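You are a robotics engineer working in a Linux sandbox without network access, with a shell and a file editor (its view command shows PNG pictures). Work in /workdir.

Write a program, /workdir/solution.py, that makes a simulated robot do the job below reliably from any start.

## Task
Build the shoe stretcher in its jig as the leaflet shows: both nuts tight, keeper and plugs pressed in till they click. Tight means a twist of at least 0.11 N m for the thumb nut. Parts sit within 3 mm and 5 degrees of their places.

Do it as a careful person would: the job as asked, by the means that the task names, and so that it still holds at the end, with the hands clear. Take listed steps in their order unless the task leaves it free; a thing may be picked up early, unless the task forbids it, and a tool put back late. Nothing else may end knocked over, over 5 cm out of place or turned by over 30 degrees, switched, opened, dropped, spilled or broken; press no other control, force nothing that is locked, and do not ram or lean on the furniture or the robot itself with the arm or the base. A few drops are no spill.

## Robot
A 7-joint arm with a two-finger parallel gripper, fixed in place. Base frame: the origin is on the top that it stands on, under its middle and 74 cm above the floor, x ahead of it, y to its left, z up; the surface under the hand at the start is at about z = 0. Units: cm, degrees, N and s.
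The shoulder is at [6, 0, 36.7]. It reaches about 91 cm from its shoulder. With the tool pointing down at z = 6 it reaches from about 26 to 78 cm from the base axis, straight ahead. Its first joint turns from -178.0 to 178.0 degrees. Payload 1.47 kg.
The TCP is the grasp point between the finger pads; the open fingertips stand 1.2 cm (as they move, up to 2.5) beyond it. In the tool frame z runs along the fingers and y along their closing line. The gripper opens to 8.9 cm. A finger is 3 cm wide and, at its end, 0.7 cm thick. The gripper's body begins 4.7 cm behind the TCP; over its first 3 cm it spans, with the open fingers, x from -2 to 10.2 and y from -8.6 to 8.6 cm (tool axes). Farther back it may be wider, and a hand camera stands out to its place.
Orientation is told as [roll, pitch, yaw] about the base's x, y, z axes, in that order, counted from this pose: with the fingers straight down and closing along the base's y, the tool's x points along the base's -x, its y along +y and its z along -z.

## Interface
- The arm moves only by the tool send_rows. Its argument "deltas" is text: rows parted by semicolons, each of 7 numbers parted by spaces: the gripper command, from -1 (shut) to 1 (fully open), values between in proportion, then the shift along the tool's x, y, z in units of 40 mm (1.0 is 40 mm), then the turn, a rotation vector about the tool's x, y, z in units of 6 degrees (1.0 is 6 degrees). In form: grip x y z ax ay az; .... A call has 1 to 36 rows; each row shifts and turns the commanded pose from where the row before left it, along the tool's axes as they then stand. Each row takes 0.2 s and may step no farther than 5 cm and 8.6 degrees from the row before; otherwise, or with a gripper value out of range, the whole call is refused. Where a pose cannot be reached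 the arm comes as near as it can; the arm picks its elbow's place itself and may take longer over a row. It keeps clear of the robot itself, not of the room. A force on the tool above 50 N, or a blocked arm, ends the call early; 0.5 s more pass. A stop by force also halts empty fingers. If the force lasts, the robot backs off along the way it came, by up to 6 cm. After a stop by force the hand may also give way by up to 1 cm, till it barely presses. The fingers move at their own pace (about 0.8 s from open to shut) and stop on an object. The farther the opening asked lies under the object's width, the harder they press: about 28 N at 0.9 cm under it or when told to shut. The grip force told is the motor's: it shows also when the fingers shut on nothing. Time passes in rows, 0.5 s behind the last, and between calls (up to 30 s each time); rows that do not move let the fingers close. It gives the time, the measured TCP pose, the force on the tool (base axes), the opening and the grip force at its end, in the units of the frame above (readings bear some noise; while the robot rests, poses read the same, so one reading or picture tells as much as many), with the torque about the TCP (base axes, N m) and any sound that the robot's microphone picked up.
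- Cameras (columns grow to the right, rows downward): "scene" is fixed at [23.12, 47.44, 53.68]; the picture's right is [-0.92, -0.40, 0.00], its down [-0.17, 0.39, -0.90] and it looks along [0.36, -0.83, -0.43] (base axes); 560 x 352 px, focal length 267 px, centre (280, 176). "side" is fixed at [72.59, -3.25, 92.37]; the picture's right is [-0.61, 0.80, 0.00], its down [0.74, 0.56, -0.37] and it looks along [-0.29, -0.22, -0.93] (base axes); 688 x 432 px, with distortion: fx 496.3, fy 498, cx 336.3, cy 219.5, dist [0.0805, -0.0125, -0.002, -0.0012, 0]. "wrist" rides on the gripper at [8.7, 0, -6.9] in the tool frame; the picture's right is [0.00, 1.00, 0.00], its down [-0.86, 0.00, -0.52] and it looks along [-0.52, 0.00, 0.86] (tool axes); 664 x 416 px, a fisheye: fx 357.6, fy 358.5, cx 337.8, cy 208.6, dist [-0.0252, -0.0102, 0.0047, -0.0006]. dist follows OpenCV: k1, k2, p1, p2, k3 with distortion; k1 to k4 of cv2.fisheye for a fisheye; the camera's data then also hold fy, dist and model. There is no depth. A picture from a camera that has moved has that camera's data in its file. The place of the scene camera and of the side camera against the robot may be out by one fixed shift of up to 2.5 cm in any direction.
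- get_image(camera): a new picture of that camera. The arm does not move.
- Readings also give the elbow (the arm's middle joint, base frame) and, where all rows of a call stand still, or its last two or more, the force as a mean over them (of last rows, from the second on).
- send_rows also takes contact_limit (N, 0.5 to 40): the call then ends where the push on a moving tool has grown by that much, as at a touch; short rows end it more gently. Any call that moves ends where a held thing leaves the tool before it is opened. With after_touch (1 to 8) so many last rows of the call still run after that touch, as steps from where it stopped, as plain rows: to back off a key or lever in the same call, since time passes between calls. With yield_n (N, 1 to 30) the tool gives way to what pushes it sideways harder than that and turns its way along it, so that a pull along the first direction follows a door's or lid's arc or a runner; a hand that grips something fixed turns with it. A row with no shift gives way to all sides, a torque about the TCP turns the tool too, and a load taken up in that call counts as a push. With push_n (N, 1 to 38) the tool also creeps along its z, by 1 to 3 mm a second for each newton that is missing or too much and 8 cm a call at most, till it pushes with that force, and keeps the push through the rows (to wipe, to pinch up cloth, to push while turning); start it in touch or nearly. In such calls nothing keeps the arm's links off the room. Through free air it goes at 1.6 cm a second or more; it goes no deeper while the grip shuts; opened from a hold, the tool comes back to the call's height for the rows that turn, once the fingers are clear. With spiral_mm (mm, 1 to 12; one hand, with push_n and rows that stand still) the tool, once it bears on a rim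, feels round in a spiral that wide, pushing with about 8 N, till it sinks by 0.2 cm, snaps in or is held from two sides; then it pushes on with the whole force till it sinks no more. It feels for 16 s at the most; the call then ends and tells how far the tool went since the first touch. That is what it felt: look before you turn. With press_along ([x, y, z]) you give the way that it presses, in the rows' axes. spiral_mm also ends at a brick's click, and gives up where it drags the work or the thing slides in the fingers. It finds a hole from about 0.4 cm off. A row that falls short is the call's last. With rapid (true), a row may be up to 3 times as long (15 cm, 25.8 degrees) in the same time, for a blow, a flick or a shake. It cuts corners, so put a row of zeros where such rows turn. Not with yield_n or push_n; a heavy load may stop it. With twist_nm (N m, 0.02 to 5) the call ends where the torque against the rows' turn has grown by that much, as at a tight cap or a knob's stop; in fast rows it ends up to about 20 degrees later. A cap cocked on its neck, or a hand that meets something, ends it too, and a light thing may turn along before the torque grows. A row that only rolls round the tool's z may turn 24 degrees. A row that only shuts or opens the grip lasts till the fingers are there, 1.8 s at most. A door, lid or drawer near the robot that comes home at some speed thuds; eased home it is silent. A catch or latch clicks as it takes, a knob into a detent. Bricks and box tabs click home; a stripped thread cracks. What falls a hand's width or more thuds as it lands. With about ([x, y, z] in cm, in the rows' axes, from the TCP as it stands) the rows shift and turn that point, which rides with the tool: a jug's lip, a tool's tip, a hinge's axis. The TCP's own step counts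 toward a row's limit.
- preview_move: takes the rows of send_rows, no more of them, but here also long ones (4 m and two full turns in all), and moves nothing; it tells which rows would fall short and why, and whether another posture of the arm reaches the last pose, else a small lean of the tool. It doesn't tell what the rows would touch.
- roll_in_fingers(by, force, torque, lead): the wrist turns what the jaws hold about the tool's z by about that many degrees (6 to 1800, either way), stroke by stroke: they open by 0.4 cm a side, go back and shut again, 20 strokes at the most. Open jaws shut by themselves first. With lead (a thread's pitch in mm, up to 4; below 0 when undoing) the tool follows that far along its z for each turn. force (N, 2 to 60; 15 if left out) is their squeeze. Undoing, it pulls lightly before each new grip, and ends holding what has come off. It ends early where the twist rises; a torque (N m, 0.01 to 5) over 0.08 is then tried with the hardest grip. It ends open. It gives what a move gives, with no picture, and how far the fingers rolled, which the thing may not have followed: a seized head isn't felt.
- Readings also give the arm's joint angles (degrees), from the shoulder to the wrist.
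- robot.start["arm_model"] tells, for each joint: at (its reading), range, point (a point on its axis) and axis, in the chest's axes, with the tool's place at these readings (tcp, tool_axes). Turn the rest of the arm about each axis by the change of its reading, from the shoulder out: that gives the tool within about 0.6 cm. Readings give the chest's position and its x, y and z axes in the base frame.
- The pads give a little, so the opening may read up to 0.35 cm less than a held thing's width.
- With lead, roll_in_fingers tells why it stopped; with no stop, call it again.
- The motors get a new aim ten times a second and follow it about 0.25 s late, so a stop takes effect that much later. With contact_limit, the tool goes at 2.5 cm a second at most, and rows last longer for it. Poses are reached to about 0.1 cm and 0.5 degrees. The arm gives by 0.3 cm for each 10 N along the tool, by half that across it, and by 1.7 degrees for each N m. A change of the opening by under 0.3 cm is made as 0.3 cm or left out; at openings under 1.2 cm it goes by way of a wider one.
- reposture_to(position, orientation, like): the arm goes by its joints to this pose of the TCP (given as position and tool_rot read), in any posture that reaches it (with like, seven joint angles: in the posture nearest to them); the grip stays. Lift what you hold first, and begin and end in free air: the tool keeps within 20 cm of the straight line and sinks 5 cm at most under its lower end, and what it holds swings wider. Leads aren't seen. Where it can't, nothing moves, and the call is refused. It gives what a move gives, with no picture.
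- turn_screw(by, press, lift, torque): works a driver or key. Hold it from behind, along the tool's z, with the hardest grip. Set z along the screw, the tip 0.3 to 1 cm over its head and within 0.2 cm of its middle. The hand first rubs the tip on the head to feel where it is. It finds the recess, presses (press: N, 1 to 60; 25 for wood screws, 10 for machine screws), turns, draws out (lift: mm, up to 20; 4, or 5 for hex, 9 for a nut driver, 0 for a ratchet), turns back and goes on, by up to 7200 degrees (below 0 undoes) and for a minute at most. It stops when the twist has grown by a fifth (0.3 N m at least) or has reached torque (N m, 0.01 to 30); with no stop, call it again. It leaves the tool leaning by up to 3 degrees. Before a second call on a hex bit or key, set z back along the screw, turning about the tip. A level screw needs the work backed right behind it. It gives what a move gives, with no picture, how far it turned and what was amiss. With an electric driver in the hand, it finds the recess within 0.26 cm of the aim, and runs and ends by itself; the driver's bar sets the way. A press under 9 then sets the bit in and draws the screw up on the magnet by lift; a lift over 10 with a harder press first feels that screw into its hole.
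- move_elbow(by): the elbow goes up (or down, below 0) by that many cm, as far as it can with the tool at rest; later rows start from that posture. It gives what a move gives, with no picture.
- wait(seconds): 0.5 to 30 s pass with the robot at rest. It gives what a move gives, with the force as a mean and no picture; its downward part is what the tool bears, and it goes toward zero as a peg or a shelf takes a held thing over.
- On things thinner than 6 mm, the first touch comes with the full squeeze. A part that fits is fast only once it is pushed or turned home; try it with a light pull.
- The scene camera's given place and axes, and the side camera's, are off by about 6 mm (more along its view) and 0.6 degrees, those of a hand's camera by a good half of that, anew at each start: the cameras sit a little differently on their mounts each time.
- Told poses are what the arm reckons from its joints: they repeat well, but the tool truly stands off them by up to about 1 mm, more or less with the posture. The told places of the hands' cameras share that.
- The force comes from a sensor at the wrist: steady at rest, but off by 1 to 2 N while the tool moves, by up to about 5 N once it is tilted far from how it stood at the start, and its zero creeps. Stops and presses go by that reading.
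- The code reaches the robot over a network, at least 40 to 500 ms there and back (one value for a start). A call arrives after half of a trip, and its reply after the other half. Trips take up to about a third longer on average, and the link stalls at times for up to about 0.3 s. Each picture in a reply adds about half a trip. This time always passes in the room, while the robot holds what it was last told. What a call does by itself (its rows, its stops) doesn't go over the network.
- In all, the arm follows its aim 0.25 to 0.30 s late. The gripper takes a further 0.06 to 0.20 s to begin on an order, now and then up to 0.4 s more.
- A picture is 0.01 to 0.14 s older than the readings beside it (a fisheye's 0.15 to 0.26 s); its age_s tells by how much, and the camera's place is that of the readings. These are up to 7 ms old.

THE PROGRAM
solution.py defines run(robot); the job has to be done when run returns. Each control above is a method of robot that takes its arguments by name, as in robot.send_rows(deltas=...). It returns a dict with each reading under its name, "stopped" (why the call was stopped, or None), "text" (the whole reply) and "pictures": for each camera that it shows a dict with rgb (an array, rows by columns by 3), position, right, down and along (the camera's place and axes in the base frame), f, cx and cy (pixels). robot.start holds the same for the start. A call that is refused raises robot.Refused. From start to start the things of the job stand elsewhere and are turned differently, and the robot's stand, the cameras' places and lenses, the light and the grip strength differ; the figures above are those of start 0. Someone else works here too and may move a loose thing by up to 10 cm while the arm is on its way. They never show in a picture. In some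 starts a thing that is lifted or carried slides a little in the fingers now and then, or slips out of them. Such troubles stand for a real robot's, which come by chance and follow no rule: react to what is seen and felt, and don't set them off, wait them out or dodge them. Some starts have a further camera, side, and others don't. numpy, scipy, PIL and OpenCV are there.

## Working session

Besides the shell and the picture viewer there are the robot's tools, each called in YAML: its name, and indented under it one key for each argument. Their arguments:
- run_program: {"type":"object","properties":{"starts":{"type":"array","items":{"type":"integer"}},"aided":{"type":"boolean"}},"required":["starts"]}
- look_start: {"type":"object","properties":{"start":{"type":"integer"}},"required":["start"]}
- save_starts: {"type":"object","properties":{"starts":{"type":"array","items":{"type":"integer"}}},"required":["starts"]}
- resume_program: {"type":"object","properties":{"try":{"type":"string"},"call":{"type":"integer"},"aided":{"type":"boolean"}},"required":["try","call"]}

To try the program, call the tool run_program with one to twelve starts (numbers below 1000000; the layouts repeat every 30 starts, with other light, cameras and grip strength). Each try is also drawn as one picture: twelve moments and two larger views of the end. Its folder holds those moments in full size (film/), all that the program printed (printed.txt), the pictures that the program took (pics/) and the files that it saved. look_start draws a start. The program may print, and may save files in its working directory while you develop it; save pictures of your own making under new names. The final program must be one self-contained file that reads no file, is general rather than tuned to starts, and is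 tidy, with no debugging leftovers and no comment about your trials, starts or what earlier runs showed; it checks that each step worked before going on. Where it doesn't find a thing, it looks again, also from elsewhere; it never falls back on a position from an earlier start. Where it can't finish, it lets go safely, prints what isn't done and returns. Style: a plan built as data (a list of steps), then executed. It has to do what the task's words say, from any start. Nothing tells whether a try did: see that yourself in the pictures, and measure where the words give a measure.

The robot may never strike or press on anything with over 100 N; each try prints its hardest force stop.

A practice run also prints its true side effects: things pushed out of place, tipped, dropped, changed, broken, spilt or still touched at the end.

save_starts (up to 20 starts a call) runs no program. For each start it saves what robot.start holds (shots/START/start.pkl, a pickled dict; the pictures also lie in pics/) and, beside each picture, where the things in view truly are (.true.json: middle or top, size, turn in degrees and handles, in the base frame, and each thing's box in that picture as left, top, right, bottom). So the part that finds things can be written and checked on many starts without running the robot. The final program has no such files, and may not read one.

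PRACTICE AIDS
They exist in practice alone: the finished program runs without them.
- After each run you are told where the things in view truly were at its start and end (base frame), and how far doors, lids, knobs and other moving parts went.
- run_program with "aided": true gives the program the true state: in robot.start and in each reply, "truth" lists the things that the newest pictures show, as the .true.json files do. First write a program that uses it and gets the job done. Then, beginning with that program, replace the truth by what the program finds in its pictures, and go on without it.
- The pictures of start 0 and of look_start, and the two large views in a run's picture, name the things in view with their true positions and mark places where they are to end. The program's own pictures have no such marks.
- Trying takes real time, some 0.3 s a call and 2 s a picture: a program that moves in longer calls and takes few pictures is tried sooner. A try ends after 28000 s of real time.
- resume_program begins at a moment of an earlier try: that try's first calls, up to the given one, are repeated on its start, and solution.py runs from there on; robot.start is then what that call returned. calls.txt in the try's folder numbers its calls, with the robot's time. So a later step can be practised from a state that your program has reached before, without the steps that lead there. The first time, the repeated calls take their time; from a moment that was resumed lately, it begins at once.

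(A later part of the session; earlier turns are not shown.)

```bash
cd /workdir; dev/lg 016_start4 '> press  keeper' 22 220; ls runs/016_start4; cat runs/016_start4/calls.txt | sed -n '168,172p' | cut -c1-400
```

```text
  > press  keeper <keeper [-11.87   0.1    4.88] y179.8 t0.0 s0.95>   [call 168, t 338]
    #169 send_rows {'contact_limit': 3} z 8.55 F[-0.1, 0.2, 1.1] M[0.0, -0.01, 0.01] w1.80 stopped in row 6: TOUCH 
    touch [0.01 0.03 0.11]
    #170 send_rows {} z 8.55 F[0.1, -0.3, 0.2] M[0.05, 0.05, -0.01] w1.80 stopped in row 3: the force on the tool passed its limit at 50 N (the readings are from after the stop)
      stage [-0.05 -0.02  0.  ] [ 0.2 -0.5 -0.9] [0. 0.] None [0.  0.  0.1]
    held push [0.01 0.06 0.11]
    #176 send_rows {'contact_limit': 3} z 9.12 F[-0.1, 0.1, 0.8] M[0.0, -0.01, 0.0] w0.00 stopped in row 10: TOUCH
    touch [0.06 0.02 0.11]
      stage [-0.03  0.03 -0.02] [ 0.  -0.1  5.2] [0. 0.] None [ 0.  -0.   0.1]
      stage [ 0.04  0.02 -0.03] [-1.1  0.   9.3] [ 0.04 -0.04] None [0.07 0.12 0.1 ]
    #179 send_rows {} z 8.98 F[-1.5, 0.1, 14.4] M[-0.11, 0.15, 0.04] w0.00  {'heard': 'snap', }
      stage [ 0.04  0.02 -0.14] [-1.4  0.  13.6] [-0.02 -0.11] snap [-0.03  0.1   0.1 ]
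    pressed [ 0.01  0.   -0.01]
  > check  keeper [call 181, t 360]
    #186 reposture_to  z 14.62 F[0.1, -0.1, 0.0] M[0.02, 0.01, 0.0] w8.89 
    fit toe half (v47, v48) moved [ 0. -0.  0.] [0. 0. 0.] agreed 0.00 -> [6.81 2.74 1.33] y-0.9 t0.5
    fit toe half (v47, v48) moved [-0.01  0.02 -0.  ] [-0.01 -0.02 -0.06] agreed 0.33 -> [ 6.79 -2.58  1.28] y-1.0 t1.1
    fit heel block (v47, v48) moved [-0. -0.  0.] [ 0. -0. -0.] agreed 0.00 -> [-12.78   0.11   1.16] y-0.2 t0.2
    fit keeper (v47, v48) moved [ 0.01  0.   -0.  ] [ 0.68  2.09 -0.83] agreed 0.95 -> [-11.91   0.12   4.88] y178.9 t2.2
  < check 0.95
> do  toe link [call 187, t 373]
  > inspect  <toe link [16.81 14.87  1.58] y3.2 t0.2 s0.95> [call 187, t 373]
calls.txt
data.pkl
film
film.png
log.txt
pics
printed.txt
solution.py
168 337.9 s send_rows
169 340.1 s send_rows
170 341.5 s send_rows
171 342.6 s send_rows
172 344.1 s send_rows
```

```bash
cd /workdir; grep -l "left the tool" runs/*/log.txt; grep -n -B8 -A25 "left the tool" runs/01[2-6]*/log.txt | grep -v ' view ' | cut -c1-200 | head -50; cat runs/016_start5/printed.txt | head; cat dev/ld.py
```

```text
runs/012_start4/log.txt
runs/014_start4/log.txt
runs/015_start4/log.txt
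runs/016_start4/log.txt
runs/012_start4/log.txt-165-  < choose_grasp <grasp c0.58 w1.8 open 3.2/3.2 lean 10/10 q[ 57.  35.  -0. 121.  -4.  34. -11.]>
runs/012_start4/log.txt-166-  > take  <keeper [ 2.07 13.47  0.72] y162.0 t0.4 s0.87>  [call 127, t 272]
runs/012_start4/log.txt-167-    #128 send_rows {} z 7.97 F[-0.6, 0.2, -0.3] M[-0.03, -0.07, 0.03] w3.24  
runs/012_start4/log.txt-169-    fit keeper (v35) moved [ 0.05  0.   -0.01] [ 0.02 -0.    0.04] agreed 0.83 -> [ 2.12 13.48  0.71] y162.0 t0.4
runs/012_start4/log.txt-170-    #132 send_rows {'contact_limit': 6} z 4.12 F[0.1, 0.3, -0.6] M[-0.03, 0.01, 0.01] w3.24  
runs/012_start4/log.txt-171-    #133 send_rows {} z 4.10 F[0.2, 0.3, -0.2] M[-0.01, -0.01, 0.01] w1.80  
runs/012_start4/log.txt-172-  > bring  keeper <keeper [ 2.12 13.48  0.71] y162.0 t0.4 s0.87>   [call 134, t 284]
runs/012_start4/log.txt:173:    #135 send_rows {} z 11.54 F[0.0, 0.1, -0.4] M[-0.03, 0.01, -0.01] w0.00 stopped in row 4: the held thing left the tool; the commanded pose is now the measured one {'sto
runs/012_start4/log.txt:174:    TROUBLE stopped on the way: stopped in row 4: the held thing left the tool; the commanded pose is now the measured one
runs/012_start4/log.txt:175:  TROUBLE stopped on the way: stopped in row 4: the held thing left the tool; the commanded pose is now the measured one
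runs/012_start4/log.txt-176-Traceback (most recent call last):
runs/012_start4/log.txt-177-  File "solution.py", line 1833, in run
runs/012_start4/log.txt-178-    try: _run(Spy(robot))
runs/012_start4/log.txt-179-         ~~~~^^^^^^^^^^^^
runs/012_start4/log.txt-180-  File "solution.py", line 1743, in run
runs/012_start4/log.txt-181-    builder.do(step)
runs/012_start4/log.txt-182-    ~~~~~~~~~~^^^^^^
runs/012_start4/log.txt-183-  File "solution.py", line 1774, in g
runs/012_start4/log.txt-184-    try: r = f(*a, **k)
runs/012_start4/log.txt-185-             ~^^^^^^^^^
runs/012_start4/log.txt-186-  File "solution.py", line 1690, in do
runs/012_start4/log.txt-187-    put, held = self.bring(step, thing, grasp, held)
runs/012_start4/log.txt-188-                ~~~~~~~~~~^^^^^^^^^^^^^^^^^^^^^^^^^^
runs/012_start4/log.txt-189-  File "solution.py", line 1774, in g
runs/012_start4/log.txt-190-    try: r = f(*a, **k)
runs/012_start4/log.txt-191-             ~^^^^^^^^^
runs/012_start4/log.txt-192-  File "solution.py", line 1612, in bring
runs/012_start4/log.txt-193-    hand.travel(shifted(grasp.put, Z * (step.entry + 1.6)), grasp.q_put, self.bench.heights(thing))
runs/012_start4/log.txt-194-    ~~~~~~~~~~~^^^^^^^^^^^^^^^^^^^^^^^^^^^^^^^^^^^^^^^^^^^^^^^^^^^^^^^^^^^^^^^^^^^^^^^^^^^^^^^^^^^^
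runs/012_start4/log.txt-195-  File "solution.py", line 1102, in travel
runs/012_start4/log.txt-196-    raise Trouble('stopped on the way: %s' % self.reply['stopped'])
runs/012_start4/log.txt:197:<run_path>.Trouble: stopped on the way: stopped in row 4: the held thing left the tool; the commanded pose is now the measured one
runs/012_start4/log.txt-198-end calls 135 views 36 clock 285 cpu 18
--
runs/014_start4/log.txt-857-    < choose_grasp None
runs/014_start4/log.txt-858-    < choose_grasp None
runs/014_start4/log.txt-859-    > take  <thumb nut [26.98 -6.6  -0.09] y0.1 t0.2 s0.94>  [call 523, t 1109]
runs/014_start4/log.txt-860-      #524 send_rows {} z 6.70 F[-0.4, 0.0, 0.1] M[0.02, -0.06, 0.02] w3.13  
runs/014_start4/log.txt-862-      fit thumb nut (v123) moved [-0.02  0.01 -0.01] [ 0. -0.  0.] agreed 0.96 -> [26.96 -6.59 -0.1 ] y0.1 t0.2
runs/014_start4/log.txt-863-      #528 send_rows {'contact_limit': 6} z 2.61 F[0.1, -0.2, 0.1] M[0.04, 0.01, 0.01] w3.13  
runs/014_start4/log.txt-864-      #529 send_rows {} z 2.61 F[0.3, -0.3, 0.0] M[0.06, 0.06, 0.02] w1.69  
runs/014_start4/log.txt:865:    #531 send_rows {} z 5.09 F[-0.3, -0.6, 0.0] M[0.09, -0.04, 0.01] w0.00 stopped in row 1: the held thing left the tool; the commanded pose is now the measured one {'stop
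runs/014_start4/log.txt-866-    TROUBLE a part slipped out of the fingers
runs/014_start4/log.txt-867-  TROUBLE a part slipped out of the fingers
runs/014_start4/log.txt-868-> recover  [call 531, t 1127]
runs/014_start4/log.txt-869-  #533 send_rows {} z 9.09 F[0.1, -0.4, 0.4] M[0.07, 0.0, 0.01] w8.89  
runs/014_start4/log.txt-870-  #535 reposture_to  z 20.16 F[-0.4, -0.6, 0.8] M[0.13, -0.04, 0.05] w8.89  
runs/014_start4/log.txt-873-  notice_small - <plug [19.21  1.26  2.69] y-121.2 t143.0 s0.96>
runs/014_start4/log.txt-874-  notice_small - <thumb nut [ 31.21 -14.99   0.09] y-58.8 t90.0 s0.46>
runs/014_start4/log.txt-875-  notice_small + <thumb nut [ 30.89 -15.48  -2.32] y86.1 t89.9 s0.58>  TRUE thumb nut d[ 0.07 -0.47 -2.82] dyaw -70.7 tilt 0
import pickle, glob, sys, time, os
for f in sorted(glob.glob('/workdir/dev/src/*.py')): exec(compile(open(f).read(), f, 'exec'))
np.set_printoptions(precision=3, suppress=True, linewidth=200)
def load(run):
    d = pickle.load(open(f'/workdir/runs/{run}/data.pkl', 'rb')); m = Lens(); vs = []
    for r in d['views']:
        v = View(r['pic'], r['hand'], r['opening'], m); v.tag = r['tag']; v.raw = r; vs.append(v)
    return vs, d
def show(ims, cols, sc=1.0, name='o'):
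    ims = [np.ascontiguousarray(np.clip(i, 0, 255).astype(np.uint8)) for i in ims]
    ims = [np.dstack([i] * 3) if i.ndim == 2 else i for i in ims]
    if sc != 1: ims = [cv2.resize(i, None, fx=sc, fy=sc, interpolation=cv2.INTER_CUBIC if sc > 1 else cv2.INTER_AREA) for i in ims]
    while len(ims) % cols: ims.append(ims[0] * 0)
    cv2.imwrite(f'/workdir/dev/{name}.png', np.vstack([np.hstack(ims[i:i + cols]) for i in range(0, len(ims), cols)])[:, :, ::-1])
def crop(v, P, half=40, sc=4):
    u = v.project(np.array(P, float)); g = np.stack(np.meshgrid(*[(np.arange(2 * half * sc) + .5) / sc - half] * 2), -1) + u
    return cv2.remap(v.rgb, np.float32(g), None, cv2.INTER_CUBIC), lambda px: (px - u + half) * sc - .5
def truths(d):
    T = {}
    for r in d['views']:
        for t in r['truth'] or []: T[(t['name'], tuple(t['centre']))] = t
    return list(T.values())
def cal(run, tags=None):
    vs, d = load(run); d['J'] = calibrate([v for v in vs if v.tag in tags] if tags else vs, d['jig'], vs[0].lens); return vs, d
def dots(im, px, col=(255, 0, 0), r=1):
    for p in np.atleast_2d(px): cv2.circle(im, tuple(int(round(c * 16)) for c in p), r * 16, col, -1, cv2.LINE_AA, 4)
def tpose(t): return flat(*t['centre'][:2], t['foot_top_z'][0], rad(t['yaw']))
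def ortho(v, T, xr, yr, sc=50, plane='z', at=0.0):
    a = np.arange(xr[0], xr[1], 1 / sc); b = np.arange(yr[1], yr[0], -1 / sc); A, B = np.meshgrid(a, b); C = A * 0 + at
    P = np.stack(dict(z=[A, B, C], y=[A, C, B], x=[C, A, B])[plane], -1)
    im = cv2.remap(v.rgb, np.float32(v.project(P @ T[:3, :3].T + T[:3, 3])), None, cv2.INTER_CUBIC)
    im = np.ascontiguousarray(np.clip(im * 1.15, 0, 255).astype(np.uint8))
    for x in range(math.ceil(xr[0]), math.ceil(xr[1])):
        for y in range(math.ceil(yr[0]), math.ceil(yr[1])):
            cv2.drawMarker(im, (int((x - xr[0]) * sc), int((yr[1] - y) * sc)), (0, 255, 255) if x and y else (255, 0, 255), cv2.MARKER_CROSS, 5)
    return im
def fullcrop(v, pts, size=(640, 400), pad=12):
    u = v.project(pts); c = (u.min(0) + u.max(0)) / 2; sc = min(np.array(size) / (u.max(0) - u.min(0) + 2 * pad))
    g = (np.stack(np.meshgrid(np.arange(size[0]), np.arange(size[1])), -1) - np.array(size) / 2) / sc + c
    im = np.ascontiguousarray(np.clip(cv2.remap(v.rgb, np.float32(g), None, cv2.INTER_CUBIC) * 1.15, 0, 255).astype(np.uint8))
    return im, lambda px: (px - c) * sc + np.array(size) / 2
def aimed(v, T):
    return min(T, key=lambda t: np.linalg.norm(v.project(np.array(t['centre'])) - v.centre) + 1e4 * (t['name'] not in v.tag))
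RUNS = sorted(r.split('/')[-2] for r in glob.glob('/workdir/runs/00[789]_*/data.pkl') if '008_start8' not in r)
def floor_of(J,B):
    f=Heights(); f.add(apply(J,prism(JIG_OUTLINE,0,JIG_TOP)))
    for p in POCKETS: f.add(apply(J,prism(p,0,0)),POCKET_FLOOR,True)
    for p,_ in BOARD.pieces: f.add(apply(B,p))
    for h in BOARD.holes: f.add(apply(B,h+ring(.45,0,8)),1.0,True)
    return f
def err(T,t,c=(0,0,0)): return np.r_[apply(T,c)[:2]-t['centre'][:2],apply(T,c)[2]-t['centre'][2],np.degrees(wrap(yaw_of(T)-rad(t['yaw']))),np.degrees(tilt_of(T))-t['tilt']].round(2)
def scene(r):
    vs,d=cal(r); J=d['J']; T=truths(d); sv=[v for v in vs if v.tag in('survey','over','jig')]
    B=find_fixture(BOARD,J,sv,np.arange(2,12,.7),np.arange(12.5,18,.5)); L=find_fixture(LEAFLET,J,sv,np.arange(-10,6,1.),np.arange(21,29,.5))
    f=floor_of(J,B); S,q=find_spindle(sv,lambda p:np.hypot(*apply(inv(J),p)[:,:2].T)<32)
    return vs,d,J,T,sv,B,L,f,S
def draw(im, to, v, sh, P, col=(255,0,255)):
    for p,c in sh.pieces:
        cv2.polylines(im,[np.int32(16*cv2.convexHull(np.float32(to(v.project(apply(P,p))))))],True,col,1,cv2.LINE_AA,4)
    return im
def tile(v,sh,P,half=1.9,size=120,layer=None,c=None):
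    c=apply(P,sh.centre) if c is None else c; h=max(half,sh.size*1.15)*v.scale(c); u=v.project(c); sc=size/2/h
    g=np.float32((np.stack(np.meshgrid(*[np.arange(size)]*2),-1)-size/2)/sc+u); to=lambda px:(px-u)*sc+size/2
    im=np.ascontiguousarray(np.clip(cv2.remap(v.rgb,g,None,cv2.INTER_CUBIC)*1.3,0,255).astype(np.uint8))
    m=np.dstack([cv2.remap(np.float32(v.layer(layer or sh.colour or 'wood')),g,None,cv2.INTER_LINEAR)*200]*3).astype(np.uint8)
    return [im,draw(np.ascontiguousarray(m),to,v,sh,P)]
SHAPES={s.name:s for s in (HEEL,SPINDLE,LINK,KEEPER,NUT,PLUG,SPACER,KNURLED_NUT,SLEEVE,BOARD,LEAFLET)}
def shape_of(n,right): return TOES[-1 if right else 1] if n=='toe half' else SHAPES[n]
def reload(run):
    run=glob.glob(f'/workdir/runs/*{run}')[0] if not os.path.exists(f'/workdir/runs/{run}') else f'/workdir/runs/{run}'
    d=pickle.load(open(run+'/data.pkl','rb')); m=Lens(d['mount'],d['gains']); vs=[]
    if 'jig' in d: m.pockets=[apply(d['jig'],prism(p,POCKET_FLOOR,JIG_TOP)) for p in POCKETS]
    for r in d['views']:
        p=dict(r['pic']); p['rgb']=cv2.imdecode(p['rgb'],1); v=View(p,r['hand'],r['opening'],m); v.raw=r; vs.append(v)
    return vs,d
def rebench(d,e):
    b=Bench(e['jig'],e['board'],e['leaflet']); me=None
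    for n,right,P,fitted,own in e['things']:
        b.things.append(Thing(shape_of(n,right),P,1.0,fitted)); me=b.things[-1] if own else me
    return b,me
def overlay(v,sh,P,size=(480,320),whole=False):
    pts=apply(P,sh.points); u=v.project(pts); keep=(u>-50).all(1)&(u<v.size+50).all(1)
    im,to=fullcrop(v,pts[keep] if keep.any() else pts,size,25)
    draw(im,to,v,sh,P)
    for h in sh.holes: cv2.polylines(im,[np.int32(16*to(v.project(apply(P,h+ring(.33,0,16)))))],True,(0,255,255),1,cv2.LINE_AA,4)
    return im
def scatter(sets,xr,yr,size=(600,480),gx=10,gy=20):
    im=np.full((size[1],size[0],3),255.)
    for (x,y),col in sets:
        H=np.histogram2d(y,x,bins=(size[1]//3,size[0]//3),range=(yr,xr))[0][::-1]; a=cv2.resize(np.clip(np.log1p(H)/np.log1p(H.max())*1.3,0,1),size,interpolation=cv2.INTER_NEAREST)[...,None]
        im=im*(1-a*(1-np.array(col)/255))
    im=np.ascontiguousarray(np.uint8(im))
    for x in np.arange(math.ceil(xr[0]/gx)*gx,xr[1],gx): X_=int((x-xr[0])/(xr[1]-xr[0])*size[0]); cv2.line(im,(X_,0),(X_,size[1]),(190,190,190)); cv2.putText(im,'%g'%round(x,2),(X_,size[1]-4),0,.35,(0,0,0))
    for y in np.arange(math.ceil(yr[0]/gy)*gy,yr[1],gy): Y_=size[1]-int((y-yr[0])/(yr[1]-yr[0])*size[1]); cv2.line(im,(0,Y_),(size[0],Y_),(190,190,190)); cv2.putText(im,'%g'%round(y,2),(2,Y_),0,.35,(0,0,0))
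    return im
```

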